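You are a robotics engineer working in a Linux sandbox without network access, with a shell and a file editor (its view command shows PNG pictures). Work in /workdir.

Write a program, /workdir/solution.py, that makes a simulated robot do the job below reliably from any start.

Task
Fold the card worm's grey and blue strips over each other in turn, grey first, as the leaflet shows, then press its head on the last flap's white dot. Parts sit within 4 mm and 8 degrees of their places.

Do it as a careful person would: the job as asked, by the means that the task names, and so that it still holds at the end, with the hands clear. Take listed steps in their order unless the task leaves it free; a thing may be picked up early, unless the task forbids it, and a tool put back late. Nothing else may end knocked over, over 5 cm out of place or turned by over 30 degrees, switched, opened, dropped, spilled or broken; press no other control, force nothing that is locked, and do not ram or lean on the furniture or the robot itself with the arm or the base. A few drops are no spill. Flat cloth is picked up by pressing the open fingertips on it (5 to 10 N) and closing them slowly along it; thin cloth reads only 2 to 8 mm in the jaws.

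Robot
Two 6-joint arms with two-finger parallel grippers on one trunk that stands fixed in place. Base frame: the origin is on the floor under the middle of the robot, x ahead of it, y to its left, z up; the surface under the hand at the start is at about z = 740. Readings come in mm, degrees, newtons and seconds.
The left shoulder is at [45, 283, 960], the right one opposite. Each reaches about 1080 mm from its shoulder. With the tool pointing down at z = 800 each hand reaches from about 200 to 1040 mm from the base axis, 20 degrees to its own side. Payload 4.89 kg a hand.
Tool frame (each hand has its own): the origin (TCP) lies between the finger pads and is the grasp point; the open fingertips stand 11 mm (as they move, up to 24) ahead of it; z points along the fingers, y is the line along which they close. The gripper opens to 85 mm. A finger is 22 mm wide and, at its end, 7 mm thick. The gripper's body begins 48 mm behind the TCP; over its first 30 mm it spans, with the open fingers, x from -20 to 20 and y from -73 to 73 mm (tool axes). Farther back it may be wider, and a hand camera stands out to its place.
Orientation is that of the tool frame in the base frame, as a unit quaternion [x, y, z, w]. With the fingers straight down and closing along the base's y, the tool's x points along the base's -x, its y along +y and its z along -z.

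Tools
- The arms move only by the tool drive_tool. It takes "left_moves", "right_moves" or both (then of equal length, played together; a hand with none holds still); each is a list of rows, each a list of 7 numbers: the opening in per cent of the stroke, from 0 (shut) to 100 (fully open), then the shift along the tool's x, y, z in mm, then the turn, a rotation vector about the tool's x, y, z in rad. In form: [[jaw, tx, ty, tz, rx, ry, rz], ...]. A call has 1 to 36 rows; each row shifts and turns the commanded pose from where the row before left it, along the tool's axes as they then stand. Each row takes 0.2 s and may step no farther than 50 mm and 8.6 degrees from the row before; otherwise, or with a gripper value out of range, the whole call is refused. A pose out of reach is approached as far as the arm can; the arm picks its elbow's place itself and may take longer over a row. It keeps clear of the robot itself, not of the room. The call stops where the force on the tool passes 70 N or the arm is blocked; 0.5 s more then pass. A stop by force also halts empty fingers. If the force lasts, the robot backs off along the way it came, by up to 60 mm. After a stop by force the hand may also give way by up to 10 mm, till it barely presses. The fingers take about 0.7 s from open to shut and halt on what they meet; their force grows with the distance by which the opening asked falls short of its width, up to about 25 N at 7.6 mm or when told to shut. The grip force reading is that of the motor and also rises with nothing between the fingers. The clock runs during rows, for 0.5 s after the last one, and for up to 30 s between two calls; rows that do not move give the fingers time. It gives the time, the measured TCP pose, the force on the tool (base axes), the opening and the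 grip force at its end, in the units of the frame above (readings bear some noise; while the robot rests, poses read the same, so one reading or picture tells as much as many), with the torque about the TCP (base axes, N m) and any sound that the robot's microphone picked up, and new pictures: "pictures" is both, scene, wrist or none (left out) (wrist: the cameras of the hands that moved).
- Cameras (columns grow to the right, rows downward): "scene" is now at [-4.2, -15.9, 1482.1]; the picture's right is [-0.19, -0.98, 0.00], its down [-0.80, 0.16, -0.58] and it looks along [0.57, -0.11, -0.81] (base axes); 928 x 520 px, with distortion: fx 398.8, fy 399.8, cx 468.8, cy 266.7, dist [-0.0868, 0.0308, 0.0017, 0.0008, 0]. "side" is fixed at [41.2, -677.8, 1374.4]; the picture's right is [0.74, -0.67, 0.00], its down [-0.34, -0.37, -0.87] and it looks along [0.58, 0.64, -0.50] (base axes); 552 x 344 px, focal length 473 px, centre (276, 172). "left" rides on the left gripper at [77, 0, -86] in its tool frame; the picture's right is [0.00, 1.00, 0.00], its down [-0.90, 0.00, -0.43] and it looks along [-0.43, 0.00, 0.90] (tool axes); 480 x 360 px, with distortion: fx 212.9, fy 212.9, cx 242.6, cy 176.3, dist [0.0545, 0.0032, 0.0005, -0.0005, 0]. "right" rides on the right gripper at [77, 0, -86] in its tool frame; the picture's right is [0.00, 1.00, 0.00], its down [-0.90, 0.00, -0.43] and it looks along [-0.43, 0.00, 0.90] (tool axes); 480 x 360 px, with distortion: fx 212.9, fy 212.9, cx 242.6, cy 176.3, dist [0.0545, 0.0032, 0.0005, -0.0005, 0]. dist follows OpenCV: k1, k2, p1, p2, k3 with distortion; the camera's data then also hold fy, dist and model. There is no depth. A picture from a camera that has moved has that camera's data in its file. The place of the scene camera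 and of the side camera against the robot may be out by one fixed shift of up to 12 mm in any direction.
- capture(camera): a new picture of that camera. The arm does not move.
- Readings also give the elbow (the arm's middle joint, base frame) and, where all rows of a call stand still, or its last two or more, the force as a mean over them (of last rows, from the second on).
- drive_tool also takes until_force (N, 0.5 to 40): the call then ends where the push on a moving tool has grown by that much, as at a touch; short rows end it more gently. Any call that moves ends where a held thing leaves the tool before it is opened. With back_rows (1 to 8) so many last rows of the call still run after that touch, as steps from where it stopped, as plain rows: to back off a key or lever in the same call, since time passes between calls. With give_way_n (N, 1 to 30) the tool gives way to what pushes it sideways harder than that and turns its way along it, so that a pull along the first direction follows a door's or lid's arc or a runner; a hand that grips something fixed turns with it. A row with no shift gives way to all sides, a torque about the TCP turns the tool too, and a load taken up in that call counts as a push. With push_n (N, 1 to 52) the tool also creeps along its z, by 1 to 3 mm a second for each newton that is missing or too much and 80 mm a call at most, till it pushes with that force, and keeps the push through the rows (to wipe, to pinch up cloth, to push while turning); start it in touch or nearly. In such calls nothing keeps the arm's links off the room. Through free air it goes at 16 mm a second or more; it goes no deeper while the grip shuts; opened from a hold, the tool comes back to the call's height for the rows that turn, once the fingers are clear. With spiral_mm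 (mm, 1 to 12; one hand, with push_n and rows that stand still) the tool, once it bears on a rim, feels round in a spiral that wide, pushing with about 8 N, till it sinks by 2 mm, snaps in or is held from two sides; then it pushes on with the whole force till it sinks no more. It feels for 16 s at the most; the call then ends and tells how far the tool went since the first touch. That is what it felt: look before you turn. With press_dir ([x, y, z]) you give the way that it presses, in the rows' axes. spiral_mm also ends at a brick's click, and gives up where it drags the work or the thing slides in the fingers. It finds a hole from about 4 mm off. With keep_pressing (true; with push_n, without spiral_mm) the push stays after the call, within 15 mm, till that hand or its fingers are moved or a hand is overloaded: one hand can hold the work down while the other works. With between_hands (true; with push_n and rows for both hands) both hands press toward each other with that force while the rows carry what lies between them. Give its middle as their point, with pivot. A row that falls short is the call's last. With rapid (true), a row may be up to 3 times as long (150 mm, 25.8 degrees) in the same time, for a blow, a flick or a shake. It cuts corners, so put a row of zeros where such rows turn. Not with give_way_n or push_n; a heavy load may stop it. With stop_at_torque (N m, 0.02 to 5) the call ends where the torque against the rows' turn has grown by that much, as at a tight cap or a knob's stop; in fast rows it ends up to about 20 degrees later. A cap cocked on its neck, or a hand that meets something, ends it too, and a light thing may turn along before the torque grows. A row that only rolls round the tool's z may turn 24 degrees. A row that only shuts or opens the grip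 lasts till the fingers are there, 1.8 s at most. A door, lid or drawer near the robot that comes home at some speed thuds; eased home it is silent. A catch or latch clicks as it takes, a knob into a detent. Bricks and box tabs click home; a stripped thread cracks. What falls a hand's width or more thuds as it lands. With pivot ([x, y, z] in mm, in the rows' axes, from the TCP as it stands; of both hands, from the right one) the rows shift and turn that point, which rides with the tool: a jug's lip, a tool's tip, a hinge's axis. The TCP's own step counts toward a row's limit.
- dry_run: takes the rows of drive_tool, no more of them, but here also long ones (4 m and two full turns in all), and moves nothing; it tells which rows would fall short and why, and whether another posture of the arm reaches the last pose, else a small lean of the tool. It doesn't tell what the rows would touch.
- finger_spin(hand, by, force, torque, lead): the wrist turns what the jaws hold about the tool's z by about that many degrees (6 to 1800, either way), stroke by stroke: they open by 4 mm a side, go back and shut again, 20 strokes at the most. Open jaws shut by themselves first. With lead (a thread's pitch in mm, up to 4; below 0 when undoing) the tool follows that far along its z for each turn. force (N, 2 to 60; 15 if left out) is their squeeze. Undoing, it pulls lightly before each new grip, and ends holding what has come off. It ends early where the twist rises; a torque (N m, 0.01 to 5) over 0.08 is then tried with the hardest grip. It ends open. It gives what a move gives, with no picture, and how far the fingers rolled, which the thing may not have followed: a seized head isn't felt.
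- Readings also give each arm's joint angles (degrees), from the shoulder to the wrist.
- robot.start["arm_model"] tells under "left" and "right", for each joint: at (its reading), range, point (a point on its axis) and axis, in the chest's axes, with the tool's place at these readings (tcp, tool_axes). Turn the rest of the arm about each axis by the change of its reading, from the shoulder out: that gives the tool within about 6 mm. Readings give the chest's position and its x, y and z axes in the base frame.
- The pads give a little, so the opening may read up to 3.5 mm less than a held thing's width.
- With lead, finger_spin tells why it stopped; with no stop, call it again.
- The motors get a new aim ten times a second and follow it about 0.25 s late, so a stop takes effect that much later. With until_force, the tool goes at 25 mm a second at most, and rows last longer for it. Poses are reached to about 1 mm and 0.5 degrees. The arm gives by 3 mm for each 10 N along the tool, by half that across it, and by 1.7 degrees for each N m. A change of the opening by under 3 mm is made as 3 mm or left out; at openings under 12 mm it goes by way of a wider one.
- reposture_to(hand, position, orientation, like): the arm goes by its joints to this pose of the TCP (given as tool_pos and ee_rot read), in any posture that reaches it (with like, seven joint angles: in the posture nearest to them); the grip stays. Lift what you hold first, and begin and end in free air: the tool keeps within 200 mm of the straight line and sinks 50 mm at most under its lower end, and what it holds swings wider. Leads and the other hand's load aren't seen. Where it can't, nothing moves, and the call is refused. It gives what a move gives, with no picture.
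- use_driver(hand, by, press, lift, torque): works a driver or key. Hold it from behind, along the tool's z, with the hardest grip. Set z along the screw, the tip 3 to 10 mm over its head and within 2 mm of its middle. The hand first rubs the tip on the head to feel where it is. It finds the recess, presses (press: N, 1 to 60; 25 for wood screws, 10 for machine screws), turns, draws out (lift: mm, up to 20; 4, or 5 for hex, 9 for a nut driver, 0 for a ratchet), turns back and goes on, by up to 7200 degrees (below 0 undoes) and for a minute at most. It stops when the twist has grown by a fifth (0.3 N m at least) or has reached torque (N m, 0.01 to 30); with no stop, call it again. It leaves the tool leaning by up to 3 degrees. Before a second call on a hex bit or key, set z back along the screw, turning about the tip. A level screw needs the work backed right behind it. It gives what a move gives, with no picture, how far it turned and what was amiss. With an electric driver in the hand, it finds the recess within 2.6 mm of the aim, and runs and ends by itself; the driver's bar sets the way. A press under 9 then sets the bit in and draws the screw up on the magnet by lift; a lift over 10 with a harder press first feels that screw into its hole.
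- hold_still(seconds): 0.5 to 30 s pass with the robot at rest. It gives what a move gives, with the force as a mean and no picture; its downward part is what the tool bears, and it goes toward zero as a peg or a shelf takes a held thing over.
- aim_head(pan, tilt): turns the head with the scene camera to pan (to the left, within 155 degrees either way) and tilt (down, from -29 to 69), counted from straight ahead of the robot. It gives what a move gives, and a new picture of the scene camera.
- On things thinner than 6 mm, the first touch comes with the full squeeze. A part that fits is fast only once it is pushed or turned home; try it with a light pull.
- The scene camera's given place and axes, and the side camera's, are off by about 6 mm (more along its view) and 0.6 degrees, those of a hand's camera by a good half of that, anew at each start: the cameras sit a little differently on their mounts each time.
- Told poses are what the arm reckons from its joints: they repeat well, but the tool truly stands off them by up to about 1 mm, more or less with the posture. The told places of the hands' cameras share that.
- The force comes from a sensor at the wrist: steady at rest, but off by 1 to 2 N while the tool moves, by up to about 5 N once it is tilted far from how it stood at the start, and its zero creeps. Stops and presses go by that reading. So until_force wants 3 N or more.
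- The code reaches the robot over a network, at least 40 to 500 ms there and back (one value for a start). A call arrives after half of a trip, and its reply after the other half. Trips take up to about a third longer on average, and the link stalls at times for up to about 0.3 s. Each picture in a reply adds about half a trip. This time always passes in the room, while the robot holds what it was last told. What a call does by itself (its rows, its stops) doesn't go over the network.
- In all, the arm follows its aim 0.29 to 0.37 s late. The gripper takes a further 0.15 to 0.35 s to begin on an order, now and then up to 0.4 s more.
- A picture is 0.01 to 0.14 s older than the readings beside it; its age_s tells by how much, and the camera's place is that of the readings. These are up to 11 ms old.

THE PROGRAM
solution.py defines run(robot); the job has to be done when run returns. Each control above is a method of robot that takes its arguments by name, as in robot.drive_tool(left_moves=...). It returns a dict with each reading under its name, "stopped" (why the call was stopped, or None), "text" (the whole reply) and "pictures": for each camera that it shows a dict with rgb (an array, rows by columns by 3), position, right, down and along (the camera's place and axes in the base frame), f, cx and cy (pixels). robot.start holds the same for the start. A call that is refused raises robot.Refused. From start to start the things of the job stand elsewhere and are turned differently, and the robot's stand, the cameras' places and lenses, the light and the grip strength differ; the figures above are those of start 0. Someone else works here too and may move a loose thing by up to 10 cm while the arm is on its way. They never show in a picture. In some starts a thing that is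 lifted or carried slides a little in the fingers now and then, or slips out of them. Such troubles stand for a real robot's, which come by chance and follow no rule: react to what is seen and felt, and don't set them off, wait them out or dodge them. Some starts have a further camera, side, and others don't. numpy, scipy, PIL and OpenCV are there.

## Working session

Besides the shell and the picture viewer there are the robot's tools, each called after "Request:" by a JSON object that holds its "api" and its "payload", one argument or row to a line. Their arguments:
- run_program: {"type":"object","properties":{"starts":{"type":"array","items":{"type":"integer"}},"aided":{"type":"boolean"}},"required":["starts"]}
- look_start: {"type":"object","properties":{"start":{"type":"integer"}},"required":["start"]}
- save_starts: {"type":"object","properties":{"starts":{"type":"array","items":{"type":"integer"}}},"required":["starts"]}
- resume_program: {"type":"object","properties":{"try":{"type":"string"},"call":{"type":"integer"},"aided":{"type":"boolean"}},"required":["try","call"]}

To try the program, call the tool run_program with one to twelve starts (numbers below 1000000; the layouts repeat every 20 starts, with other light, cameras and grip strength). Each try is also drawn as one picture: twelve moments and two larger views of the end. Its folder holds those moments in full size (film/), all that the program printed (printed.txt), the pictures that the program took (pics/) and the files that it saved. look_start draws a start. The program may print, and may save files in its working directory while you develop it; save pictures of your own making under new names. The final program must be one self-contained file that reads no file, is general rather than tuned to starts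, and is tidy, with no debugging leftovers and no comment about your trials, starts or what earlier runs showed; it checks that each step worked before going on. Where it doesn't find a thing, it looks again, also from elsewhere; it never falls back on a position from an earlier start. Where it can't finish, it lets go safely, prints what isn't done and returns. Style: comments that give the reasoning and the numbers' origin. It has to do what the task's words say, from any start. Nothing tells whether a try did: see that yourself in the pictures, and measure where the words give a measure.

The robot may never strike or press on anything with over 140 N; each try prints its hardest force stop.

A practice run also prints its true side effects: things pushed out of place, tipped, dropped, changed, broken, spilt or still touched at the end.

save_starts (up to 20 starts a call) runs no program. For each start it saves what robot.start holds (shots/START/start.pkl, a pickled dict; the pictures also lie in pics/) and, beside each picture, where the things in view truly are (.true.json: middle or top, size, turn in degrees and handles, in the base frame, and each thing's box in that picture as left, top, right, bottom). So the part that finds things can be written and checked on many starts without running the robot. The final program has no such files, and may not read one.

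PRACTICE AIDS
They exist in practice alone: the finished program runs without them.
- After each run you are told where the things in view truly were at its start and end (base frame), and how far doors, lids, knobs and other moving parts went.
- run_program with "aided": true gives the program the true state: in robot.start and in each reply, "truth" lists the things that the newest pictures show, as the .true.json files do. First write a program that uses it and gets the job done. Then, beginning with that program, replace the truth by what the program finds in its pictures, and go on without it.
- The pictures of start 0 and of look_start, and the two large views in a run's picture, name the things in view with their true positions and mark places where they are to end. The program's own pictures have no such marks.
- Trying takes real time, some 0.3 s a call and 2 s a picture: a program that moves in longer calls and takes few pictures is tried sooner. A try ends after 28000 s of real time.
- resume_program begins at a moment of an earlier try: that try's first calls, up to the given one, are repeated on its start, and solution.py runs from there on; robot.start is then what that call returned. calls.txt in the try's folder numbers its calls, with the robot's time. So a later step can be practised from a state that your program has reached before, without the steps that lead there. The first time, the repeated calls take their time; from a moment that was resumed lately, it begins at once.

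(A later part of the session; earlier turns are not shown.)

Request:
{"api": "resume_program", "payload": {
  "try": "065_start303",
  "call": 308
}}

```text
start 303: the program ran to its end; ended at 654 s after 0 calls; force stops 0; side effects: none; picture: runs/068_start303/film.png
truly, at the start (base frame, mm): card worm middle [467.0, -75.0, 762.0], turned -91.0 degrees; worm head middle [362.0, 19.0, 772.0], turned -57.0 degrees; concertina leaflet middle [671.0, -34.0, 882.0], turned -91.0 degrees; card worm last grey flap middle [470.0, 129.0, 766.0], turned to -0.0 degrees (shut -180.0, open 0.0); card worm third grey flap middle [469.0, 74.0, 769.0], turned to -0.0 degrees (shut 180.0, open 0.0); card worm second grey flap middle [469.0, 30.0, 771.0], turned to -0.6 degrees (shut -180.0, open 0.0); card worm first grey flap middle [468.0, -15.0, 773.0], turned to -2.1 degrees (shut 180.0, open 0.0); concertina project board middle [513.0, -31.0, 744.0], turned -91.0 degrees; blue tape gun middle [564.0, 327.0, 769.0], turned 5.0 degrees; card worm first blue flap middle [422.0, -60.0, 774.0], turned to -0.5 degrees (shut 180.0, open 0.0); card worm second blue flap middle [377.0, -59.0, 773.0], turned to -0.0 degrees (shut -180.0, open 0.0); card worm third blue flap middle [320.0, -58.0, 773.0], turned to -0.0 degrees (shut 180.0, open 0.0)
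truly, at the end (base frame, mm): card worm middle [417.0, -10.0, 762.0], turned -45.0 degrees; worm head middle [443.0, -165.0, 772.0], turned -58.0 degrees; card worm first grey flap middle [407.0, 0.0, 776.0], turned to 179.2 degrees (shut 180.0, open 0.0); card worm first blue flap middle [407.0, 0.0, 778.0], turned to 178.5 degrees (shut 180.0, open 0.0); card worm second blue flap middle [407.0, 0.0, 784.0], turned to -176.9 degrees (shut -180.0, open 0.0); card worm second grey flap middle [407.0, 0.0, 781.0], turned to -177.7 degrees (shut -180.0, open 0.0); card worm third grey flap middle [407.0, 0.0, 786.0], turned to 176.8 degrees (shut 180.0, open 0.0); card worm last grey flap middle [401.0, 6.0, 799.0], turned to -163.6 degrees (shut -180.0, open 0.0); card worm third blue flap middle [416.0, 9.0, 790.0], turned to 176.1 degrees (shut 180.0, open 0.0); concertina project board middle [513.0, -31.0, 744.0], turned -91.0 degrees; brown carton back bottom flap middle [446.0, 570.0, 752.0], turned to 0.0 degrees (shut 90.0, open 0.0); brown carton right bottom flap middle [450.0, 535.0, 745.0], turned to -0.0 degrees (shut 90.0, open 0.0); brown carton back wall middle [540.0, 570.0, 752.0], turned to 178.0 degrees (shut 90.0, open 0.0); brown carton right wall middle [540.0, 535.0, 745.0], turned to 2.0 degrees (shut 90.0, open 0.0); brown carton right top flap middle [630.0, 535.0, 745.0], turned to -0.0 degrees (shut 90.0, open 0.0); brown carton back top flap middle [634.0, 570.0, 752.0], turned to 0.0 degrees (shut 90.0, open 0.0)
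truly, parts that move: card worm last grey flap turns from -180 (shut) to 0 (open) degrees: -0 at the start, -181.4 to 0.1 on the way, -163.6 at the end; card worm third grey flap turns from 180 (shut) to 0 (open) degrees: -0 at the start, -0.9 to 181.4 on the way, 176.8 at the end; card worm second grey flap turns from -180 (shut) to 0 (open) degrees: -0.6 at the start, -181 to 1.9 on the way, -177.7 at the end; card worm first grey flap turns from 180 (shut) to 0 (open) degrees: -2.1 at the start, -2.1 to 184 on the way, 179.2 at the end; card worm first blue flap turns from 180 (shut) to 0 (open) degrees: -0.5 at the start, -0.6 to 181 on the way, 178.5 at the end; card worm second blue flap turns from -180 (shut) to 0 (open) degrees: -0 at the start, -181.8 to 0.7 on the way, -176.9 at the end; card worm third blue flap turns from 180 (shut) to 0 (open) degrees: -0 at the start, -0 to 180.9 on the way, 176.1 at the end; brown carton back bottom flap turns from 90 (shut) to 0 (open) degrees: 0 at the start, 0 to 0 on the way, 0 at the end
None [383.3, -208.6, 774.7] 30.4
```

```bash
cd /workdir && cp worm.py solution.py && md5sum solution.py runs/065_start303/solution.py
```

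```text
0f4060e2cb6cfd93715c78a83c51f20d  solution.py
0f4060e2cb6cfd93715c78a83c51f20d  runs/065_start303/solution.py
```

Request:
{"api": "run_program", "payload": {
  "starts": [400,404,407,409,411,412,413,416,417,418]
}}

```text
start 400: the program ran to its end; ended at 756 s after 359 calls; force stops 0; side effects: none; picture: runs/069_start400/film.png
truly, at the start (base frame, mm): card worm middle [552.0, -39.0, 762.0], turned -100.0 degrees; worm head middle [450.0, -123.0, 772.0], turned -58.0 degrees; card worm third grey flap middle [578.0, 108.0, 769.0], turned to -0.0 degrees (shut 180.0, open 0.0); card worm second grey flap middle [570.0, 64.0, 771.0], turned to -0.7 degrees (shut -180.0, open 0.0); card worm last grey flap middle [587.0, 162.0, 766.0], turned to -0.0 degrees (shut -180.0, open 0.0); card worm first grey flap middle [562.0, 20.0, 773.0], turned to -2.2 degrees (shut 180.0, open 0.0); card worm first blue flap middle [510.0, -17.0, 773.0], turned to -0.6 degrees (shut 180.0, open 0.0); card worm second blue flap middle [466.0, -9.0, 773.0], turned to -0.0 degrees (shut -180.0, open 0.0); card worm third blue flap middle [409.0, 1.0, 772.0], turned to -0.0 degrees (shut 180.0, open 0.0); concertina leaflet middle [744.0, -40.0, 882.0], turned -91.0 degrees; concertina project board middle [585.0, -38.0, 744.0], turned -91.0 degrees; blue tape gun middle [664.0, 327.0, 769.0], turned 5.0 degrees
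truly, at the end (base frame, mm): card worm middle [488.0, -11.0, 762.0], turned -45.0 degrees; worm head middle [477.0, 0.0, 810.0], turned -45.0 degrees; brown carton back bottom flap middle [546.0, 570.0, 752.0], turned to 0.0 degrees (shut 90.0, open 0.0); brown carton right bottom flap middle [550.0, 535.0, 745.0], turned to -0.0 degrees (shut 90.0, open 0.0); brown carton back wall middle [640.0, 570.0, 752.0], turned to 178.0 degrees (shut 90.0, open 0.0); brown carton right wall middle [640.0, 535.0, 745.0], turned to 2.0 degrees (shut 90.0, open 0.0); brown carton front bottom flap middle [546.0, 740.0, 742.0], turned to 0.0 degrees (shut 90.0, open 0.0); brown carton back top flap middle [734.0, 570.0, 752.0], turned to 0.0 degrees (shut 90.0, open 0.0); blue tape gun middle [664.0, 327.0, 769.0], turned 5.0 degrees; brown carton left bottom flap middle [550.0, 775.0, 749.0], turned to 0.0 degrees (shut 90.0, open 0.0); brown carton left wall middle [640.0, 775.0, 749.0], turned to 2.0 degrees (shut 90.0, open 0.0); brown carton left top flap middle [730.0, 775.0, 749.0], turned to 0.0 degrees (shut 90.0, open 0.0)
truly, parts that move: card worm third grey flap turns from 180 (shut) to 0 (open) degrees: -0 at the start, -1.9 to 181.4 on the way, 180.8 at the end; card worm second grey flap turns from -180 (shut) to 0 (open) degrees: -0.7 at the start, -181.1 to 2.6 on the way, -180.7 at the end; card worm last grey flap turns from -180 (shut) to 0 (open) degrees: -0 at the start, -181.8 to 0.2 on the way, -181.4 at the end; card worm first grey flap turns from 180 (shut) to 0 (open) degrees: -2.2 at the start, -2.3 to 184 on the way, 180.7 at the end; card worm first blue flap turns from 180 (shut) to 0 (open) degrees: -0.6 at the start, -0.7 to 181 on the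 way, 180.7 at the end; card worm second blue flap turns from -180 (shut) to 0 (open) degrees: -0 at the start, -181.8 to 0.5 on the way, -181.3 at the end; card worm third blue flap turns from 180 (shut) to 0 (open) degrees: -0 at the start, -0 to 180.9 on the way, 180.7 at the end; brown carton back bottom flap turns from 90 (shut) to 0 (open) degrees: 0 at the start, 0 to 0 on the way, 0 at the end
Done: seven folds, and the head is glued on the dot.

start 404: the program ran to its end; ended at 842 s after 361 calls; force stops 0; side effects: none; picture: runs/069_start404/film.png
truly, at the start (base frame, mm): card worm middle [445.0, -124.0, 762.0], turned -93.0 degrees; worm head middle [305.0, -53.0, 772.0], turned 173.0 degrees; blue tape gun middle [564.0, 277.0, 769.0], turned 5.0 degrees; card worm last grey flap middle [454.0, 80.0, 766.0], turned to -0.0 degrees (shut -180.0, open 0.0); card worm third grey flap middle [452.0, 26.0, 769.0], turned to -0.0 degrees (shut 180.0, open 0.0); concertina leaflet middle [651.0, -88.0, 882.0], turned -93.0 degrees; card worm second grey flap middle [450.0, -19.0, 771.0], turned to -0.6 degrees (shut -180.0, open 0.0); card worm first grey flap middle [448.0, -64.0, 773.0], turned to -2.1 degrees (shut 180.0, open 0.0); concertina project board middle [492.0, -81.0, 744.0], turned -93.0 degrees; card worm first blue flap middle [401.0, -107.0, 774.0], turned to -0.5 degrees (shut 180.0, open 0.0); card worm second blue flap middle [356.0, -105.0, 773.0], turned to -0.0 degrees (shut -180.0, open 0.0); brown carton right top flap middle [630.0, 485.0, 745.0], turned to -0.0 degrees (shut 90.0, open 0.0); brown carton right wall middle [540.0, 485.0, 745.0], turned to 2.0 degrees (shut 90.0, open 0.0);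 brown carton right bottom flap middle [450.0, 485.0, 745.0], turned to -0.0 degrees (shut 90.0, open 0.0); brown carton back top flap middle [634.0, 520.0, 752.0], turned to 0.0 degrees (shut 90.0, open 0.0); brown carton back wall middle [540.0, 520.0, 752.0], turned to 178.0 degrees (shut 90.0, open 0.0)
truly, at the end (base frame, mm): card worm middle [400.0, -10.0, 762.0], turned -44.0 degrees; worm head middle [388.0, 0.0, 810.0], turned -44.0 degrees; brown carton back bottom flap middle [446.0, 520.0, 752.0], turned to 0.0 degrees (shut 90.0, open 0.0); brown carton back wall middle [540.0, 520.0, 752.0], turned to 178.0 degrees (shut 90.0, open 0.0); brown carton right bottom flap middle [450.0, 485.0, 745.0], turned to -0.0 degrees (shut 90.0, open 0.0); brown carton right wall middle [540.0, 485.0, 745.0], turned to 2.0 degrees (shut 90.0, open 0.0); brown carton back top flap middle [634.0, 520.0, 752.0], turned to 0.0 degrees (shut 90.0, open 0.0); brown carton front bottom flap middle [446.0, 690.0, 742.0], turned to 0.0 degrees (shut 90.0, open 0.0); brown carton left bottom flap middle [450.0, 725.0, 749.0], turned to 0.0 degrees (shut 90.0, open 0.0); brown carton left wall middle [540.0, 725.0, 749.0], turned to 2.0 degrees (shut 90.0, open 0.0); brown carton front top flap middle [634.0, 690.0, 742.0], turned to 0.0 degrees (shut 90.0, open 0.0); blue tape gun middle [564.0, 277.0, 769.0], turned 5.0 degrees; brown carton left top flap middle [630.0, 725.0, 749.0], turned to 0.0 degrees (shut 90.0, open 0.0); concertina project board middle [492.0, -81.0, 744.0], turned -93.0 degrees; carton leaflet middle [873.0, 595.0, 873.0], turned -90.0 degrees; concertina leaflet middle [651.0, -88.0, 882.0], turned -93.0 degrees
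truly, parts that move: card worm last grey flap turns from -180 (shut) to 0 (open) degrees: -0 at the start, -181.8 to 0.1 on the way, -181.4 at the end; card worm third grey flap turns from 180 (shut) to 0 (open) degrees: -0 at the start, -1.7 to 181.4 on the way, 180.8 at the end; card worm second grey flap turns from -180 (shut) to 0 (open) degrees: -0.6 at the start, -181.1 to 2 on the way, -180.7 at the end; card worm first grey flap turns from 180 (shut) to 0 (open) degrees: -2.1 at the start, -2.1 to 184 on the way, 180.7 at the end; card worm first blue flap turns from 180 (shut) to 0 (open) degrees: -0.5 at the start, -0.5 to 181 on the way, 180.7 at the end; card worm second blue flap turns from -180 (shut) to 0 (open) degrees: -0 at the start, -181.8 to 0.7 on the way, -181.3 at the end; brown carton right top flap turns from 90 (shut) to 0 (open) degrees: -0 at the start, -0 to -0 on the way, -0 at the end; brown carton right wall turns from 90 (shut) to 0 (open) degrees: 2 at the start, 2 to 2 on the way, 2 at the end
Done: seven folds, and the head is glued on the dot.

start 407: the program ran to its end; ended at 786 s after 361 calls; force stops 0; side effects: none; picture: runs/069_start407/film.png
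truly, at the start (base frame, mm): card worm middle [506.0, -111.0, 762.0], turned -85.0 degrees; worm head middle [410.0, 91.0, 772.0], turned -152.0 degrees; card worm first blue flap middle [460.0, -100.0, 773.0], turned to -0.6 degrees (shut 180.0, open 0.0); card worm second blue flap middle [415.0, -104.0, 773.0], turned to -0.0 degrees (shut -180.0, open 0.0); blue tape gun middle [614.0, 277.0, 769.0], turned 5.0 degrees; concertina leaflet middle [721.0, -87.0, 882.0], turned -94.0 degrees; card worm third blue flap middle [358.0, -110.0, 772.0], turned to -0.0 degrees (shut 180.0, open 0.0); card worm first grey flap middle [501.0, -51.0, 773.0], turned to -2.2 degrees (shut 180.0, open 0.0); concertina project board middle [562.0, -75.0, 744.0], turned -94.0 degrees; card worm last grey flap middle [488.0, 92.0, 766.0], turned to -0.0 degrees (shut -180.0, open 0.0); card worm third grey flap middle [492.0, 38.0, 769.0], turned to -0.0 degrees (shut 180.0, open 0.0); card worm second grey flap middle [497.0, -7.0, 771.0], turned to -0.7 degrees (shut -180.0, open 0.0); brown carton right wall middle [590.0, 485.0, 745.0], turned to 2.0 degrees (shut 90.0, open 0.0); brown carton right bottom flap middle [500.0, 485.0, 745.0], turned to -0.0 degrees (shut 90.0, open 0.0)
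truly, at the end (base frame, mm): card worm middle [471.0, -8.0, 762.0], turned -44.0 degrees; worm head middle [460.0, 2.0, 810.0], turned -45.0 degrees; brown carton back bottom flap middle [496.0, 520.0, 752.0], turned to 0.0 degrees (shut 90.0, open 0.0); brown carton right bottom flap middle [500.0, 485.0, 745.0], turned to -0.0 degrees (shut 90.0, open 0.0); brown carton back wall middle [590.0, 520.0, 752.0], turned to 178.0 degrees (shut 90.0, open 0.0); brown carton right wall middle [590.0, 485.0, 745.0], turned to 2.0 degrees (shut 90.0, open 0.0); brown carton front bottom flap middle [496.0, 690.0, 742.0], turned to 0.0 degrees (shut 90.0, open 0.0); brown carton back top flap middle [684.0, 520.0, 752.0], turned to 0.0 degrees (shut 90.0, open 0.0); brown carton left bottom flap middle [500.0, 725.0, 749.0], turned to 0.0 degrees (shut 90.0, open 0.0); brown carton left wall middle [590.0, 725.0, 749.0], turned to 2.0 degrees (shut 90.0, open 0.0); blue tape gun middle [614.0, 277.0, 769.0], turned 5.0 degrees; brown carton front top flap middle [684.0, 690.0, 742.0], turned to 0.0 degrees (shut 90.0, open 0.0); brown carton left top flap middle [680.0, 725.0, 749.0], turned to 0.0 degrees (shut 90.0, open 0.0)
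truly, parts that move: card worm first blue flap turns from 180 (shut) to 0 (open) degrees: -0.6 at the start, -0.7 to 181 on the way, 180.7 at the end; card worm second blue flap turns from -180 (shut) to 0 (open) degrees: -0 at the start, -181.8 to 0.7 on the way, -181.3 at the end; card worm third blue flap turns from 180 (shut) to 0 (open) degrees: -0 at the start, -0 to 180.9 on the way, 180.7 at the end; card worm first grey flap turns from 180 (shut) to 0 (open) degrees: -2.2 at the start, -2.2 to 184 on the way, 180.7 at the end; card worm last grey flap turns from -180 (shut) to 0 (open) degrees: -0 at the start, -181.7 to -0 on the way, -181.4 at the end; card worm third grey flap turns from 180 (shut) to 0 (open) degrees: -0 at the start, -1.6 to 181.4 on the way, 180.8 at the end; card worm second grey flap turns from -180 (shut) to 0 (open) degrees: -0.7 at the start, -181.1 to 2 on the way, -180.7 at the end; brown carton right wall turns from 90 (shut) to 0 (open) degrees: 2 at the start, 2 to 2 on the way, 2 at the end
Done: seven folds, and the head is glued on the dot.

start 409: the program ran to its end; ended at 817 s after 393 calls; force stops 0; side effects: none; picture: runs/069_start409/film.png
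truly, at the start (base frame, mm): card worm middle [469.0, -77.0, 762.0], turned -86.0 degrees; worm head middle [371.0, 79.0, 772.0], turned 98.0 degrees; concertina leaflet middle [669.0, -19.0, 882.0], turned -86.0 degrees; card worm last grey flap middle [455.0, 126.0, 766.0], turned to -0.0 degrees (shut -180.0, open 0.0); card worm third grey flap middle [459.0, 72.0, 769.0], turned to -0.0 degrees (shut 180.0, open 0.0); card worm second grey flap middle [462.0, 27.0, 771.0], turned to -0.6 degrees (shut -180.0, open 0.0); card worm first blue flap middle [423.0, -66.0, 774.0], turned to -0.5 degrees (shut 180.0, open 0.0); card worm first grey flap middle [465.0, -18.0, 773.0], turned to -2.1 degrees (shut 180.0, open 0.0); blue tape gun middle [564.0, 327.0, 769.0], turned 5.0 degrees; concertina project board middle [511.0, -29.0, 744.0], turned -86.0 degrees; card worm second blue flap middle [378.0, -69.0, 773.0], turned to -0.0 degrees (shut -180.0, open 0.0); card worm third blue flap middle [321.0, -73.0, 773.0], turned to -0.0 degrees (shut 180.0, open 0.0)
truly, at the end (base frame, mm): card worm middle [418.0, -9.0, 762.0], turned -44.0 degrees; worm head middle [406.0, 1.0, 810.0], turned -44.0 degrees; brown carton back bottom flap middle [446.0, 570.0, 752.0], turned to 0.0 degrees (shut 90.0, open 0.0); brown carton right bottom flap middle [450.0, 535.0, 745.0], turned to -0.0 degrees (shut 90.0, open 0.0); brown carton back wall middle [540.0, 570.0, 752.0], turned to 178.0 degrees (shut 90.0, open 0.0); brown carton right wall middle [540.0, 535.0, 745.0], turned to 2.0 degrees (shut 90.0, open 0.0); brown carton right top flap middle [630.0, 535.0, 745.0], turned to -0.0 degrees (shut 90.0, open 0.0); brown carton back top flap middle [634.0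, 570.0, 752.0], turned to 0.0 degrees (shut 90.0, open 0.0); blue tape gun middle [564.0, 327.0, 769.0], turned 5.0 degrees; brown carton front bottom flap middle [446.0, 740.0, 742.0], turned to 0.0 degrees (shut 90.0, open 0.0); brown carton left bottom flap middle [450.0, 775.0, 749.0], turned to 0.0 degrees (shut 90.0, open 0.0); brown carton left wall middle [540.0, 775.0, 749.0], turned to 2.0 degrees (shut 90.0, open 0.0); brown carton front top flap middle [634.0, 740.0, 742.0], turned to 0.0 degrees (shut 90.0, open 0.0); brown carton left top flap middle [630.0, 775.0, 749.0], turned to 0.0 degrees (shut 90.0, open 0.0); carton leaflet middle [874.0, 645.0, 873.0], turned -90.0 degrees
truly, parts that move: card worm last grey flap turns from -180 (shut) to 0 (open) degrees: -0 at the start, -181.8 to -0 on the way, -181.4 at the end; card worm third grey flap turns from 180 (shut) to 0 (open) degrees: -0 at the start, -1.5 to 181.4 on the way, 180.8 at the end; card worm second grey flap turns from -180 (shut) to 0 (open) degrees: -0.6 at the start, -181 to 1.9 on the way, -180.7 at the end; card worm first blue flap turns from 180 (shut) to 0 (open) degrees: -0.5 at the start, -0.6 to 181 on the way, 180.7 at the end; card worm first grey flap turns from 180 (shut) to 0 (open) degrees: -2.1 at the start, -2.1 to 184 on the way, 180.7 at the end; card worm second blue flap turns from -180 (shut) to 0 (open) degrees: -0 at the start, -181.7 to 0.8 on the way, -181.3 at the end; card worm third blue flap turns from 180 (shut) to 0 (open) degrees: -0 at the start, -0 to 180.9 on the way, 180.7 at the end; brown carton back bottom flap turns from 90 (shut) to 0 (open) degrees: 0 at the start, 0 to 0 on the way, 0 at the end
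Done: seven folds, and the head is glued on the dot.

start 411: the program ran to its end; ended at 780 s after 361 calls; force stops 0; side effects: none; picture: runs/069_start411/film.png
truly, at the start (base frame, mm): card worm middle [525.0, 40.0, 762.0], turned -69.0 degrees; worm head middle [452.0, -76.0, 772.0], turned 80.0 degrees; card worm third grey flap middle [473.0, 180.0, 769.0], turned to -0.0 degrees (shut 180.0, open 0.0); card worm second grey flap middle [489.0, 138.0, 771.0], turned to -0.7 degrees (shut -180.0, open 0.0); card worm last grey flap middle [454.0, 231.0, 766.0], turned to -0.0 degrees (shut -180.0, open 0.0); card worm first grey flap middle [504.0, 96.0, 773.0], turned to -2.2 degrees (shut 180.0, open 0.0); concertina leaflet middle [703.0, 32.0, 882.0], turned -92.0 degrees; card worm first blue flap middle [478.0, 38.0, 773.0], turned to -0.6 degrees (shut 180.0, open 0.0); card worm second blue flap middle [436.0, 22.0, 773.0], turned to -0.0 degrees (shut -180.0, open 0.0); concertina project board middle [545.0, 38.0, 744.0], turned -92.0 degrees; blue tape gun middle [614.0, 377.0, 769.0], turned 5.0 degrees; card worm third blue flap middle [382.0, 2.0, 772.0], turned to -0.0 degrees (shut 180.0, open 0.0)
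truly, at the end (base frame, mm): card worm middle [449.0, -10.0, 762.0], turned -44.0 degrees; worm head middle [438.0, 1.0, 810.0], turned -44.0 degrees; brown carton right bottom flap middle [500.0, 585.0, 745.0], turned to -0.0 degrees (shut 90.0, open 0.0); brown carton back bottom flap middle [496.0, 620.0, 752.0], turned to 0.0 degrees (shut 90.0, open 0.0); brown carton right wall middle [590.0, 585.0, 745.0], turned to 2.0 degrees (shut 90.0, open 0.0); brown carton back wall middle [590.0, 620.0, 752.0], turned to 178.0 degrees (shut 90.0, open 0.0); blue tape gun middle [614.0, 377.0, 769.0], turned 5.0 degrees; brown carton right top flap middle [680.0, 585.0, 745.0], turned to -0.0 degrees (shut 90.0, open 0.0); brown carton back top flap middle [684.0, 620.0, 752.0], turned to 0.0 degrees (shut 90.0, open 0.0); brown carton front bottom flap middle [496.0, 790.0, 742.0], turned to 0.0 degrees (shut 90.0, open 0.0); brown carton left bottom flap middle [500.0, 825.0, 749.0], turned to 0.0 degrees (shut 90.0, open 0.0); brown carton left wall middle [590.0, 825.0, 749.0], turned to 2.0 degrees (shut 90.0, open 0.0); brown carton left top flap middle [680.0, 825.0, 749.0], turned to 0.0 degrees (shut 90.0, open 0.0)
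truly, parts that move: card worm third grey flap turns from 180 (shut) to 0 (open) degrees: -0 at the start, -0.7 to 181.4 on the way, 180.8 at the end; card worm second grey flap turns from -180 (shut) to 0 (open) degrees: -0.7 at the start, -181.1 to 1.8 on the way, -180.7 at the end; card worm last grey flap turns from -180 (shut) to 0 (open) degrees: -0 at the start, -181.7 to 0.3 on the way, -181.4 at the end; card worm first grey flap turns from 180 (shut) to 0 (open) degrees: -2.2 at the start, -2.2 to 184 on the way, 180.7 at the end; card worm first blue flap turns from 180 (shut) to 0 (open) degrees: -0.6 at the start, -0.6 to 181 on the way, 180.7 at the end; card worm second blue flap turns from -180 (shut) to 0 (open) degrees: -0 at the start, -181.8 to 0.5 on the way, -181.3 at the end; card worm third blue flap turns from 180 (shut) to 0 (open) degrees: -0 at the start, -0 to 180.9 on the way, 180.7 at the end; brown carton right bottom flap turns from 90 (shut) to 0 (open) degrees: -0 at the start, -0 to -0 on the way, -0 at the end
Done: seven folds, and the head is glued on the dot.

start 412: the program ran to its end; ended at 720 s after 361 calls; force stops 0; side effects: none; picture: runs/069_start412/film.png
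truly, at the start (base frame, mm): card worm middle [586.0, -106.0, 762.0], turned -91.0 degrees; worm head middle [477.0, 104.0, 772.0], turned 72.0 degrees; card worm last grey flap middle [591.0, 98.0, 766.0], turned to -0.0 degrees (shut -180.0, open 0.0); card worm third grey flap middle [589.0, 44.0, 769.0], turned to -0.0 degrees (shut 180.0, open 0.0); card worm second grey flap middle [589.0, -1.0, 771.0], turned to -0.6 degrees (shut -180.0, open 0.0); card worm first grey flap middle [588.0, -46.0, 773.0], turned to -2.1 degrees (shut 180.0, open 0.0); blue tape gun middle [664.0, 277.0, 769.0], turned 5.0 degrees; card worm first blue flap middle [542.0, -90.0, 774.0], turned to -0.5 degrees (shut 180.0, open 0.0); card worm second blue flap middle [497.0, -89.0, 773.0], turned to -0.0 degrees (shut -180.0, open 0.0); concertina project board middle [632.0, -62.0, 744.0], turned -91.0 degrees; card worm third blue flap middle [439.0, -88.0, 773.0], turned to -0.0 degrees (shut 180.0, open 0.0); concertina leaflet middle [791.0, -65.0, 882.0], turned -91.0 degrees; brown carton right bottom flap middle [550.0, 485.0, 745.0], turned to -0.0 degrees (shut 90.0, open 0.0); brown carton right wall middle [640.0, 485.0, 745.0], turned to 2.0 degrees (shut 90.0, open 0.0); brown carton back bottom flap middle [546.0, 520.0, 752.0], turned to 0.0 degrees (shut 90.0, open 0.0)
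truly, at the end (base frame, mm): card worm middle [538.0, -10.0, 762.0], turned -44.0 degrees; worm head middle [528.0, 1.0, 810.0], turned -44.0 degrees; brown carton back bottom flap middle [546.0, 520.0, 752.0], turned to 0.0 degrees (shut 90.0, open 0.0); brown carton right bottom flap middle [550.0, 485.0, 745.0], turned to -0.0 degrees (shut 90.0, open 0.0); brown carton back wall middle [640.0, 520.0, 752.0], turned to 178.0 degrees (shut 90.0, open 0.0); brown carton right wall middle [640.0, 485.0, 745.0], turned to 2.0 degrees (shut 90.0, open 0.0); brown carton front bottom flap middle [546.0, 690.0, 742.0], turned to 0.0 degrees (shut 90.0, open 0.0); brown carton left bottom flap middle [550.0, 725.0, 749.0], turned to 0.0 degrees (shut 90.0, open 0.0); brown carton back top flap middle [734.0, 520.0, 752.0], turned to 0.0 degrees (shut 90.0, open 0.0); brown carton right top flap middle [730.0, 485.0, 745.0], turned to -0.0 degrees (shut 90.0, open 0.0); brown carton left wall middle [640.0, 725.0, 749.0], turned to 2.0 degrees (shut 90.0, open 0.0); blue tape gun middle [664.0, 277.0, 769.0], turned 5.0 degrees; brown carton front top flap middle [734.0, 690.0, 742.0], turned to 0.0 degrees (shut 90.0, open 0.0); brown carton left top flap middle [730.0, 725.0, 749.0], turned to 0.0 degrees (shut 90.0, open 0.0)
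truly, parts that move: card worm last grey flap turns from -180 (shut) to 0 (open) degrees: -0 at the start, -181.7 to 0.1 on the way, -181.4 at the end; card worm third grey flap turns from 180 (shut) to 0 (open) degrees: -0 at the start, -1.9 to 181.4 on the way, 180.8 at the end; card worm second grey flap turns from -180 (shut) to 0 (open) degrees: -0.6 at the start, -181 to 2 on the way, -180.7 at the end; card worm first grey flap turns from 180 (shut) to 0 (open) degrees: -2.1 at the start, -2.1 to 184 on the way, 180.7 at the end; card worm first blue flap turns from 180 (shut) to 0 (open) degrees: -0.5 at the start, -0.6 to 181 on the way, 180.7 at the end; card worm second blue flap turns from -180 (shut) to 0 (open) degrees: -0 at the start, -181.8 to 0.8 on the way, -181.3 at the end; card worm third blue flap turns from 180 (shut) to 0 (open) degrees: -0 at the start, -0.2 to 180.9 on the way, 180.7 at the end; brown carton right bottom flap turns from 90 (shut) to 0 (open) degrees: -0 at the start, -0 to -0 on the way, -0 at the end
Done: seven folds, and the head is glued on the dot.

start 413: the program ran to its end; ended at 744 s after 360 calls; force stops 0; side effects: none; picture: runs/069_start413/film.png
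truly, at the start (base frame, mm): card worm middle [494.0, -55.0, 762.0], turned -78.0 degrees; worm head middle [360.0, -152.0, 772.0], turned -138.0 degrees; card worm third grey flap middle [463.0, 92.0, 769.0], turned to -0.0 degrees (shut 180.0, open 0.0); card worm last grey flap middle [452.0, 145.0, 766.0], turned to -0.0 degrees (shut -180.0, open 0.0); card worm second grey flap middle [472.0, 48.0, 771.0], turned to -0.7 degrees (shut -180.0, open 0.0); concertina leaflet middle [662.0, -70.0, 882.0], turned -91.0 degrees; blue tape gun middle [564.0, 277.0, 769.0], turned 5.0 degrees; card worm first grey flap middle [481.0, 4.0, 773.0], turned to -2.2 degrees (shut 180.0, open 0.0); card worm first blue flap middle [447.0, -49.0, 773.0], turned to -0.6 degrees (shut 180.0, open 0.0); card worm second blue flap middle [402.0, -59.0, 773.0], turned to -0.0 degrees (shut -180.0, open 0.0); concertina project board middle [503.0, -67.0, 744.0], turned -91.0 degrees; card worm third blue flap middle [346.0, -71.0, 772.0], turned to -0.0 degrees (shut 180.0, open 0.0)
truly, at the end (base frame, mm): card worm middle [407.0, -10.0, 762.0], turned -44.0 degrees; worm head middle [397.0, 0.0, 810.0], turned -44.0 degrees; brown carton back bottom flap middle [446.0, 520.0, 752.0], turned to 0.0 degrees (shut 90.0, open 0.0); brown carton back wall middle [540.0, 520.0, 752.0], turned to 178.0 degrees (shut 90.0, open 0.0); brown carton right bottom flap middle [450.0, 485.0, 745.0], turned to -0.0 degrees (shut 90.0, open 0.0); brown carton right wall middle [540.0, 485.0, 745.0], turned to 2.0 degrees (shut 90.0, open 0.0); brown carton back top flap middle [634.0, 520.0, 752.0], turned to 0.0 degrees (shut 90.0, open 0.0); brown carton right top flap middle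 [630.0, 485.0, 745.0], turned to -0.0 degrees (shut 90.0, open 0.0); brown carton front bottom flap middle [446.0, 690.0, 742.0], turned to 0.0 degrees (shut 90.0, open 0.0); brown carton left bottom flap middle [450.0, 725.0, 749.0], turned to 0.0 degrees (shut 90.0, open 0.0); brown carton left wall middle [540.0, 725.0, 749.0], turned to 2.0 degrees (shut 90.0, open 0.0); brown carton front top flap middle [634.0, 690.0, 742.0], turned to 0.0 degrees (shut 90.0, open 0.0); blue tape gun middle [564.0, 277.0, 769.0], turned 5.0 degrees; brown carton left top flap middle [630.0, 725.0, 749.0], turned to 0.0 degrees (shut 90.0, open 0.0); carton leaflet middle [874.0, 595.0, 873.0], turned -90.0 degrees; concertina project board middle [503.0, -67.0, 744.0], turned -91.0 degrees
truly, parts that move: card worm third grey flap turns from 180 (shut) to 0 (open) degrees: -0 at the start, -1.9 to 181.4 on the way, 180.8 at the end; card worm last grey flap turns from -180 (shut) to 0 (open) degrees: -0 at the start, -181.8 to -0 on the way, -181.4 at the end; card worm second grey flap turns from -180 (shut) to 0 (open) degrees: -0.7 at the start, -181 to 1.9 on the way, -180.7 at the end; card worm first grey flap turns from 180 (shut) to 0 (open) degrees: -2.2 at the start, -2.2 to 184 on the way, 180.7 at the end; card worm first blue flap turns from 180 (shut) to 0 (open) degrees: -0.6 at the start, -0.7 to 181 on the way, 180.7 at the end; card worm second blue flap turns from -180 (shut) to 0 (open) degrees: -0 at the start, -181.8 to 0.7 on the way, -181.3 at the end; card worm third blue flap turns from 180 (shut) to 0 (open) degrees: -0 at the start, -0.4 to 180.9 on the way, 180.7 at the end; brown carton back bottom flap turns from 90 (shut) to 0 (open) degrees: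 0 at the start, 0 to 0 on the way, 0 at the end
Done: seven folds, and the head is glued on the dot.

start 416: the program ran to its end; ended at 801 s after 362 calls; force stops 0; side effects: none; picture: runs/069_start416/film.png
truly, at the start (base frame, mm): card worm middle [505.0, -145.0, 762.0], turned -89.0 degrees; worm head middle [417.0, 31.0, 772.0], turned 97.0 degrees; blue tape gun middle [664.0, 277.0, 769.0], turned 5.0 degrees; card worm last grey flap middle [501.0, 59.0, 766.0], turned to -0.0 degrees (shut -180.0, open 0.0); card worm third grey flap middle [502.0, 5.0, 769.0], turned to -0.0 degrees (shut 180.0, open 0.0); card worm second grey flap middle [503.0, -40.0, 771.0], turned to -0.7 degrees (shut -180.0, open 0.0); concertina leaflet middle [740.0, -86.0, 882.0], turned -93.0 degrees; card worm first grey flap middle [504.0, -85.0, 773.0], turned to -2.2 degrees (shut 180.0, open 0.0); concertina project board middle [581.0, -78.0, 744.0], turned -93.0 degrees; brown carton right bottom flap middle [550.0, 485.0, 745.0], turned to -0.0 degrees (shut 90.0, open 0.0); brown carton right wall middle [640.0, 485.0, 745.0], turned to 2.0 degrees (shut 90.0, open 0.0); brown carton right top flap middle [730.0, 485.0, 745.0], turned to -0.0 degrees (shut 90.0, open 0.0); brown carton back wall middle [640.0, 520.0, 752.0], turned to 178.0 degrees (shut 90.0, open 0.0); brown carton back bottom flap middle [546.0, 520.0, 752.0], turned to 0.0 degrees (shut 90.0, open 0.0); card worm first blue flap middle [460.0, -131.0, 773.0], turned to -0.6 degrees (shut 180.0, open 0.0); brown carton back top flap middle [734.0, 520.0, 752.0], turned to 0.0 degrees (shut 90.0, open 0.0)
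truly, at the end (base frame, mm): card worm middle [491.0, -12.0, 762.0], turned -45.0 degrees; worm head middle [480.0, -1.0, 810.0], turned -45.0 degrees; brown carton back bottom flap middle [546.0, 520.0, 752.0], turned to 0.0 degrees (shut 90.0, open 0.0); brown carton right bottom flap middle [550.0, 485.0, 745.0], turned to -0.0 degrees (shut 90.0, open 0.0); brown carton back wall middle [640.0, 520.0, 752.0], turned to 178.0 degrees (shut 90.0, open 0.0); brown carton right wall middle [640.0, 485.0, 745.0], turned to 2.0 degrees (shut 90.0, open 0.0); brown carton front bottom flap middle [546.0, 690.0, 742.0], turned to 0.0 degrees (shut 90.0, open 0.0); brown carton left bottom flap middle [550.0, 725.0, 749.0], turned to 0.0 degrees (shut 90.0, open 0.0); brown carton back top flap middle [734.0, 520.0, 752.0], turned to 0.0 degrees (shut 90.0, open 0.0); brown carton left wall middle [640.0, 725.0, 749.0], turned to 2.0 degrees (shut 90.0, open 0.0); blue tape gun middle [664.0, 277.0, 769.0], turned 5.0 degrees; brown carton left top flap middle [730.0, 725.0, 749.0], turned to 0.0 degrees (shut 90.0, open 0.0)
truly, parts that move: card worm last grey flap turns from -180 (shut) to 0 (open) degrees: -0 at the start, -181.8 to 0.1 on the way, -181.4 at the end; card worm third grey flap turns from 180 (shut) to 0 (open) degrees: -0 at the start, -1.9 to 181.4 on the way, 180.8 at the end; card worm second grey flap turns from -180 (shut) to 0 (open) degrees: -0.7 at the start, -181.1 to 2 on the way, -180.7 at the end; card worm first grey flap turns from 180 (shut) to 0 (open) degrees: -2.2 at the start, -2.2 to 184 on the way, 180.7 at the end; brown carton right bottom flap turns from 90 (shut) to 0 (open) degrees: -0 at the start, -0 to -0 on the way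, -0 at the end; brown carton right wall turns from 90 (shut) to 0 (open) degrees: 2 at the start, 2 to 2 on the way, 2 at the end; brown carton right top flap turns from 90 (shut) to 0 (open) degrees: -0 at the start, -0 to -0 on the way, -0 at the end; brown carton back wall turns from 90 (shut) to 0 (open) degrees: 178 at the start, 178 to 178 on the way, 178 at the end
Done: seven folds, and the head is glued on the dot.

start 417: the program ran to its end; ended at 721 s after 361 calls; force stops 0; side effects: none; picture: runs/069_start417/film.png
truly, at the start (base frame, mm): card worm middle [482.0, -97.0, 762.0], turned -93.0 degrees; worm head middle [391.0, 57.0, 772.0], turned -106.0 degrees; card worm last grey flap middle [491.0, 107.0, 766.0], turned to -0.0 degrees (shut -180.0, open 0.0); blue tape gun middle [564.0, 277.0, 769.0], turned 5.0 degrees; card worm third grey flap middle [489.0, 52.0, 769.0], turned to -0.0 degrees (shut 180.0, open 0.0); card worm second grey flap middle [487.0, 7.0, 771.0], turned to -0.7 degrees (shut -180.0, open 0.0); concertina leaflet middle [652.0, -63.0, 882.0], turned -88.0 degrees; card worm first grey flap middle [484.0, -38.0, 773.0], turned to -2.2 degrees (shut 180.0, open 0.0); card worm first blue flap middle [437.0, -80.0, 773.0], turned to -0.6 degrees (shut 180.0, open 0.0); concertina project board middle [494.0, -69.0, 744.0], turned -88.0 degrees; card worm second blue flap middle [392.0, -78.0, 773.0], turned to -0.0 degrees (shut -180.0, open 0.0); card worm third blue flap middle [335.0, -76.0, 772.0], turned to -0.0 degrees (shut 180.0, open 0.0); brown carton right wall middle [540.0, 485.0, 745.0], turned to 2.0 degrees (shut 90.0, open 0.0); brown carton right bottom flap middle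 [450.0, 485.0, 745.0], turned to -0.0 degrees (shut 90.0, open 0.0); brown carton right top flap middle [630.0, 485.0, 745.0], turned to -0.0 degrees (shut 90.0, open 0.0); brown carton back wall middle [540.0, 520.0, 752.0], turned to 178.0 degrees (shut 90.0, open 0.0)
truly, at the end (base frame, mm): card worm middle [398.0, -11.0, 762.0], turned -43.0 degrees; worm head middle [388.0, -2.0, 810.0], turned -43.0 degrees; brown carton back bottom flap middle [446.0, 520.0, 752.0], turned to 0.0 degrees (shut 90.0, open 0.0); brown carton back wall middle [540.0, 520.0, 752.0], turned to 178.0 degrees (shut 90.0, open 0.0); brown carton right bottom flap middle [450.0, 485.0, 745.0], turned to -0.0 degrees (shut 90.0, open 0.0); brown carton right wall middle [540.0, 485.0, 745.0], turned to 2.0 degrees (shut 90.0, open 0.0); brown carton back top flap middle [634.0, 520.0, 752.0], turned to 0.0 degrees (shut 90.0, open 0.0); brown carton right top flap middle [630.0, 485.0, 745.0], turned to -0.0 degrees (shut 90.0, open 0.0); brown carton front bottom flap middle [446.0, 690.0, 742.0], turned to 0.0 degrees (shut 90.0, open 0.0); brown carton left bottom flap middle [450.0, 725.0, 749.0], turned to 0.0 degrees (shut 90.0, open 0.0); brown carton left wall middle [540.0, 725.0, 749.0], turned to 2.0 degrees (shut 90.0, open 0.0); brown carton front top flap middle [634.0, 690.0, 742.0], turned to 0.0 degrees (shut 90.0, open 0.0); blue tape gun middle [564.0, 277.0, 769.0], turned 5.0 degrees; brown carton left top flap middle [630.0, 725.0, 749.0], turned to 0.0 degrees (shut 90.0, open 0.0); carton leaflet middle [874.0, 595.0, 873.0], turned -90.0 degrees; concertina project board middle [494.0, -69.0, 744.0], turned -88.0 degrees
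truly, parts that move: card worm last grey flap turns from -180 (shut) to 0 (open) degrees: -0 at the start, -181.8 to 0.1 on the way, -181.4 at the end; card worm third grey flap turns from 180 (shut) to 0 (open) degrees: -0 at the start, -1.3 to 181.4 on the way, 180.8 at the end; card worm second grey flap turns from -180 (shut) to 0 (open) degrees: -0.7 at the start, -181.1 to 2.9 on the way, -180.6 at the end; card worm first grey flap turns from 180 (shut) to 0 (open) degrees: -2.2 at the start, -2.2 to 184 on the way, 180.6 at the end; card worm first blue flap turns from 180 (shut) to 0 (open) degrees: -0.6 at the start, -0.7 to 181 on the way, 180.7 at the end; card worm second blue flap turns from -180 (shut) to 0 (open) degrees: -0 at the start, -181.8 to 0.6 on the way, -181.3 at the end; card worm third blue flap turns from 180 (shut) to 0 (open) degrees: -0 at the start, -0.2 to 181 on the way, 180.6 at the end; brown carton right wall turns from 90 (shut) to 0 (open) degrees: 2 at the start, 2 to 2 on the way, 2 at the end
Done: seven folds, and the head is glued on the dot.

start 418: the program ran to its end; ended at 789 s after 362 calls; force stops 0; side effects: none; picture: runs/069_start418/film.png
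truly, at the start (base frame, mm): card worm middle [404.0, -134.0, 762.0], turned -105.0 degrees; worm head middle [264.0, 77.0, 772.0], turned -113.0 degrees; blue tape gun middle [564.0, 277.0, 769.0], turned 5.0 degrees; concertina leaflet middle [634.0, -64.0, 882.0], turned -91.0 degrees; card worm last grey flap middle [456.0, 64.0, 766.0], turned to -0.0 degrees (shut -180.0, open 0.0); card worm first blue flap middle [364.0, -108.0, 773.0], turned to -0.6 degrees (shut 180.0, open 0.0); card worm first grey flap middle [419.0, -76.0, 773.0], turned to -2.2 degrees (shut 180.0, open 0.0); card worm third grey flap middle [442.0, 11.0, 769.0], turned to -0.0 degrees (shut 180.0, open 0.0); card worm second blue flap middle [321.0, -97.0, 773.0], turned to -0.0 degrees (shut -180.0, open 0.0); concertina project board middle [475.0, -61.0, 744.0], turned -91.0 degrees; brown carton right top flap middle [630.0, 485.0, 745.0], turned to -0.0 degrees (shut 90.0, open 0.0); card worm second grey flap middle [431.0, -32.0, 771.0], turned to -0.7 degrees (shut -180.0, open 0.0); brown carton right wall middle [540.0, 485.0, 745.0], turned to 2.0 degrees (shut 90.0, open 0.0); brown carton back top flap middle [634.0, 520.0, 752.0], turned to 0.0 degrees (shut 90.0, open 0.0); card worm third blue flap middle [265.0, -82.0, 772.0], turned to -0.0 degrees (shut 180.0, open 0.0); brown carton back wall middle [540.0, 520.0, 752.0], turned to 178.0 degrees (shut 90.0, open 0.0)
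truly, at the end (base frame, mm): card worm middle [376.0, -5.0, 762.0], turned -45.0 degrees; worm head middle [366.0, 6.0, 810.0], turned -44.0 degrees; brown carton back bottom flap middle [446.0, 520.0, 752.0], turned to 0.0 degrees (shut 90.0, open 0.0); brown carton back wall middle [540.0, 520.0, 752.0], turned to 178.0 degrees (shut 90.0, open 0.0); brown carton right bottom flap middle [450.0, 485.0, 745.0], turned to -0.0 degrees (shut 90.0, open 0.0); brown carton right wall middle [540.0, 485.0, 745.0], turned to 2.0 degrees (shut 90.0, open 0.0); brown carton back top flap middle [634.0, 520.0, 752.0], turned to 0.0 degrees (shut 90.0, open 0.0); brown carton right top flap middle [630.0, 485.0, 745.0], turned to -0.0 degrees (shut 90.0, open 0.0); brown carton front bottom flap middle [446.0, 690.0, 742.0], turned to 0.0 degrees (shut 90.0, open 0.0); brown carton left bottom flap middle [450.0, 725.0, 749.0], turned to 0.0 degrees (shut 90.0, open 0.0); brown carton left wall middle [540.0, 725.0, 749.0], turned to 2.0 degrees (shut 90.0, open 0.0); brown carton front top flap middle [634.0, 690.0, 742.0], turned to 0.0 degrees (shut 90.0, open 0.0); blue tape gun middle [564.0, 277.0, 769.0], turned 5.0 degrees; brown carton left top flap middle [630.0, 725.0, 749.0], turned to 0.0 degrees (shut 90.0, open 0.0); carton leaflet middle [873.0, 595.0, 873.0], turned -90.0 degrees; concertina project board middle [475.0, -61.0, 744.0], turned -91.0 degrees
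truly, parts that move: card worm last grey flap turns from -180 (shut) to 0 (open) degrees: -0 at the start, -181.8 to 0.1 on the way, -181.4 at the end; card worm first blue flap turns from 180 (shut) to 0 (open) degrees: -0.6 at the start, -1 to 181 on the way, 180.7 at the end; card worm first grey flap turns from 180 (shut) to 0 (open) degrees: -2.2 at the start, -2.4 to 184 on the way, 180.7 at the end; card worm third grey flap turns from 180 (shut) to 0 (open) degrees: -0 at the start, -0.9 to 181.4 on the way, 180.8 at the end; card worm second blue flap turns from -180 (shut) to 0 (open) degrees: -0 at the start, -181.8 to 0.8 on the way, -181.3 at the end; brown carton right top flap turns from 90 (shut) to 0 (open) degrees: -0 at the start, -0 to -0 on the way, -0 at the end; card worm second grey flap turns from -180 (shut) to 0 (open) degrees: -0.7 at the start, -181 to 2.1 on the way, -180.7 at the end; brown carton right wall turns from 90 (shut) to 0 (open) degrees: 2 at the start, 2 to 2 on the way, 2 at the end
Done: seven folds, and the head is glued on the dot.
```

```bash
cd /workdir && md5sum solution.py worm.py worm_v6.py && ls -d runs/069* && wc -l runs/069*/calls.txt && cat runs/069_start409/printed.txt | head -50 && ls runs/069_start409 runs/069_start409/pics | head -120
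```

```text
0f4060e2cb6cfd93715c78a83c51f20d  solution.py
0f4060e2cb6cfd93715c78a83c51f20d  worm.py
0f4060e2cb6cfd93715c78a83c51f20d  worm_v6.py
runs/069_start400
runs/069_start404
runs/069_start407
runs/069_start409
runs/069_start411
runs/069_start412
runs/069_start413
runs/069_start416
runs/069_start417
runs/069_start418
  359 runs/069_start400/calls.txt
  361 runs/069_start404/calls.txt
  361 runs/069_start407/calls.txt
  393 runs/069_start409/calls.txt
  361 runs/069_start411/calls.txt
  361 runs/069_start412/calls.txt
  360 runs/069_start413/calls.txt
  362 runs/069_start416/calls.txt
  361 runs/069_start417/calls.txt
  362 runs/069_start418/calls.txt
 3641 total
Done: seven folds, and the head is glued on the dot.
runs/069_start409:
calls.txt
film
film.png
pics
printed.txt
solution.py

runs/069_start409/pics:
000_left.json
000_left.png
000_right.json
000_right.png
000_scene.json
000_scene.png
000_side.json
000_side.png
002_scene.json
002_scene.png
004_scene.json
004_scene.png
015_right.json
015_right.png
016_scene.json
016_scene.png
020_right.json
020_right.png
021_scene.json
021_scene.png
025_scene.json
025_scene.png
030_right.json
030_right.png
034_right.json
034_right.png
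050_scene.json
050_scene.png
055_right.json
055_right.png
056_scene.json
056_scene.png
069_scene.json
069_scene.png
073_right.json
073_right.png
075_scene.json
075_scene.png
079_right.json
079_right.png
080_scene.json
080_scene.png
087_right.json
087_right.png
117_scene.json
117_scene.png
118_left.json
118_left.png
119_right.json
119_right.png
126_right.json
126_right.png
154_scene.json
154_scene.png
155_left.json
155_left.png
156_right.json
156_right.png
163_left.json
163_left.png
190_scene.json
190_scene.png
191_left.json
191_left.png
192_right.json
192_right.png
198_left.json
198_left.png
225_scene.json
225_scene.png
226_left.json
226_left.png
227_right.json
227_right.png
233_right.json
233_right.png
259_scene.json
259_scene.png
260_left.json
260_left.png
261_right.json
261_right.png
267_right.json
267_right.png
293_scene.json
293_scene.png
294_left.json
294_left.png
295_right.json
295_right.png
301_left.json
301_left.png
327_scene.json
327_scene.png
328_left.json
328_left.png
329_right.json
329_right.png
332_scene.json
332_scene.png
336_right.json
336_right.png
337_scene.json
337_scene.png
340_right.json
340_right.png
341_scene.json
341_scene.png
344_right.json
344_right.png
347_right.json
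```

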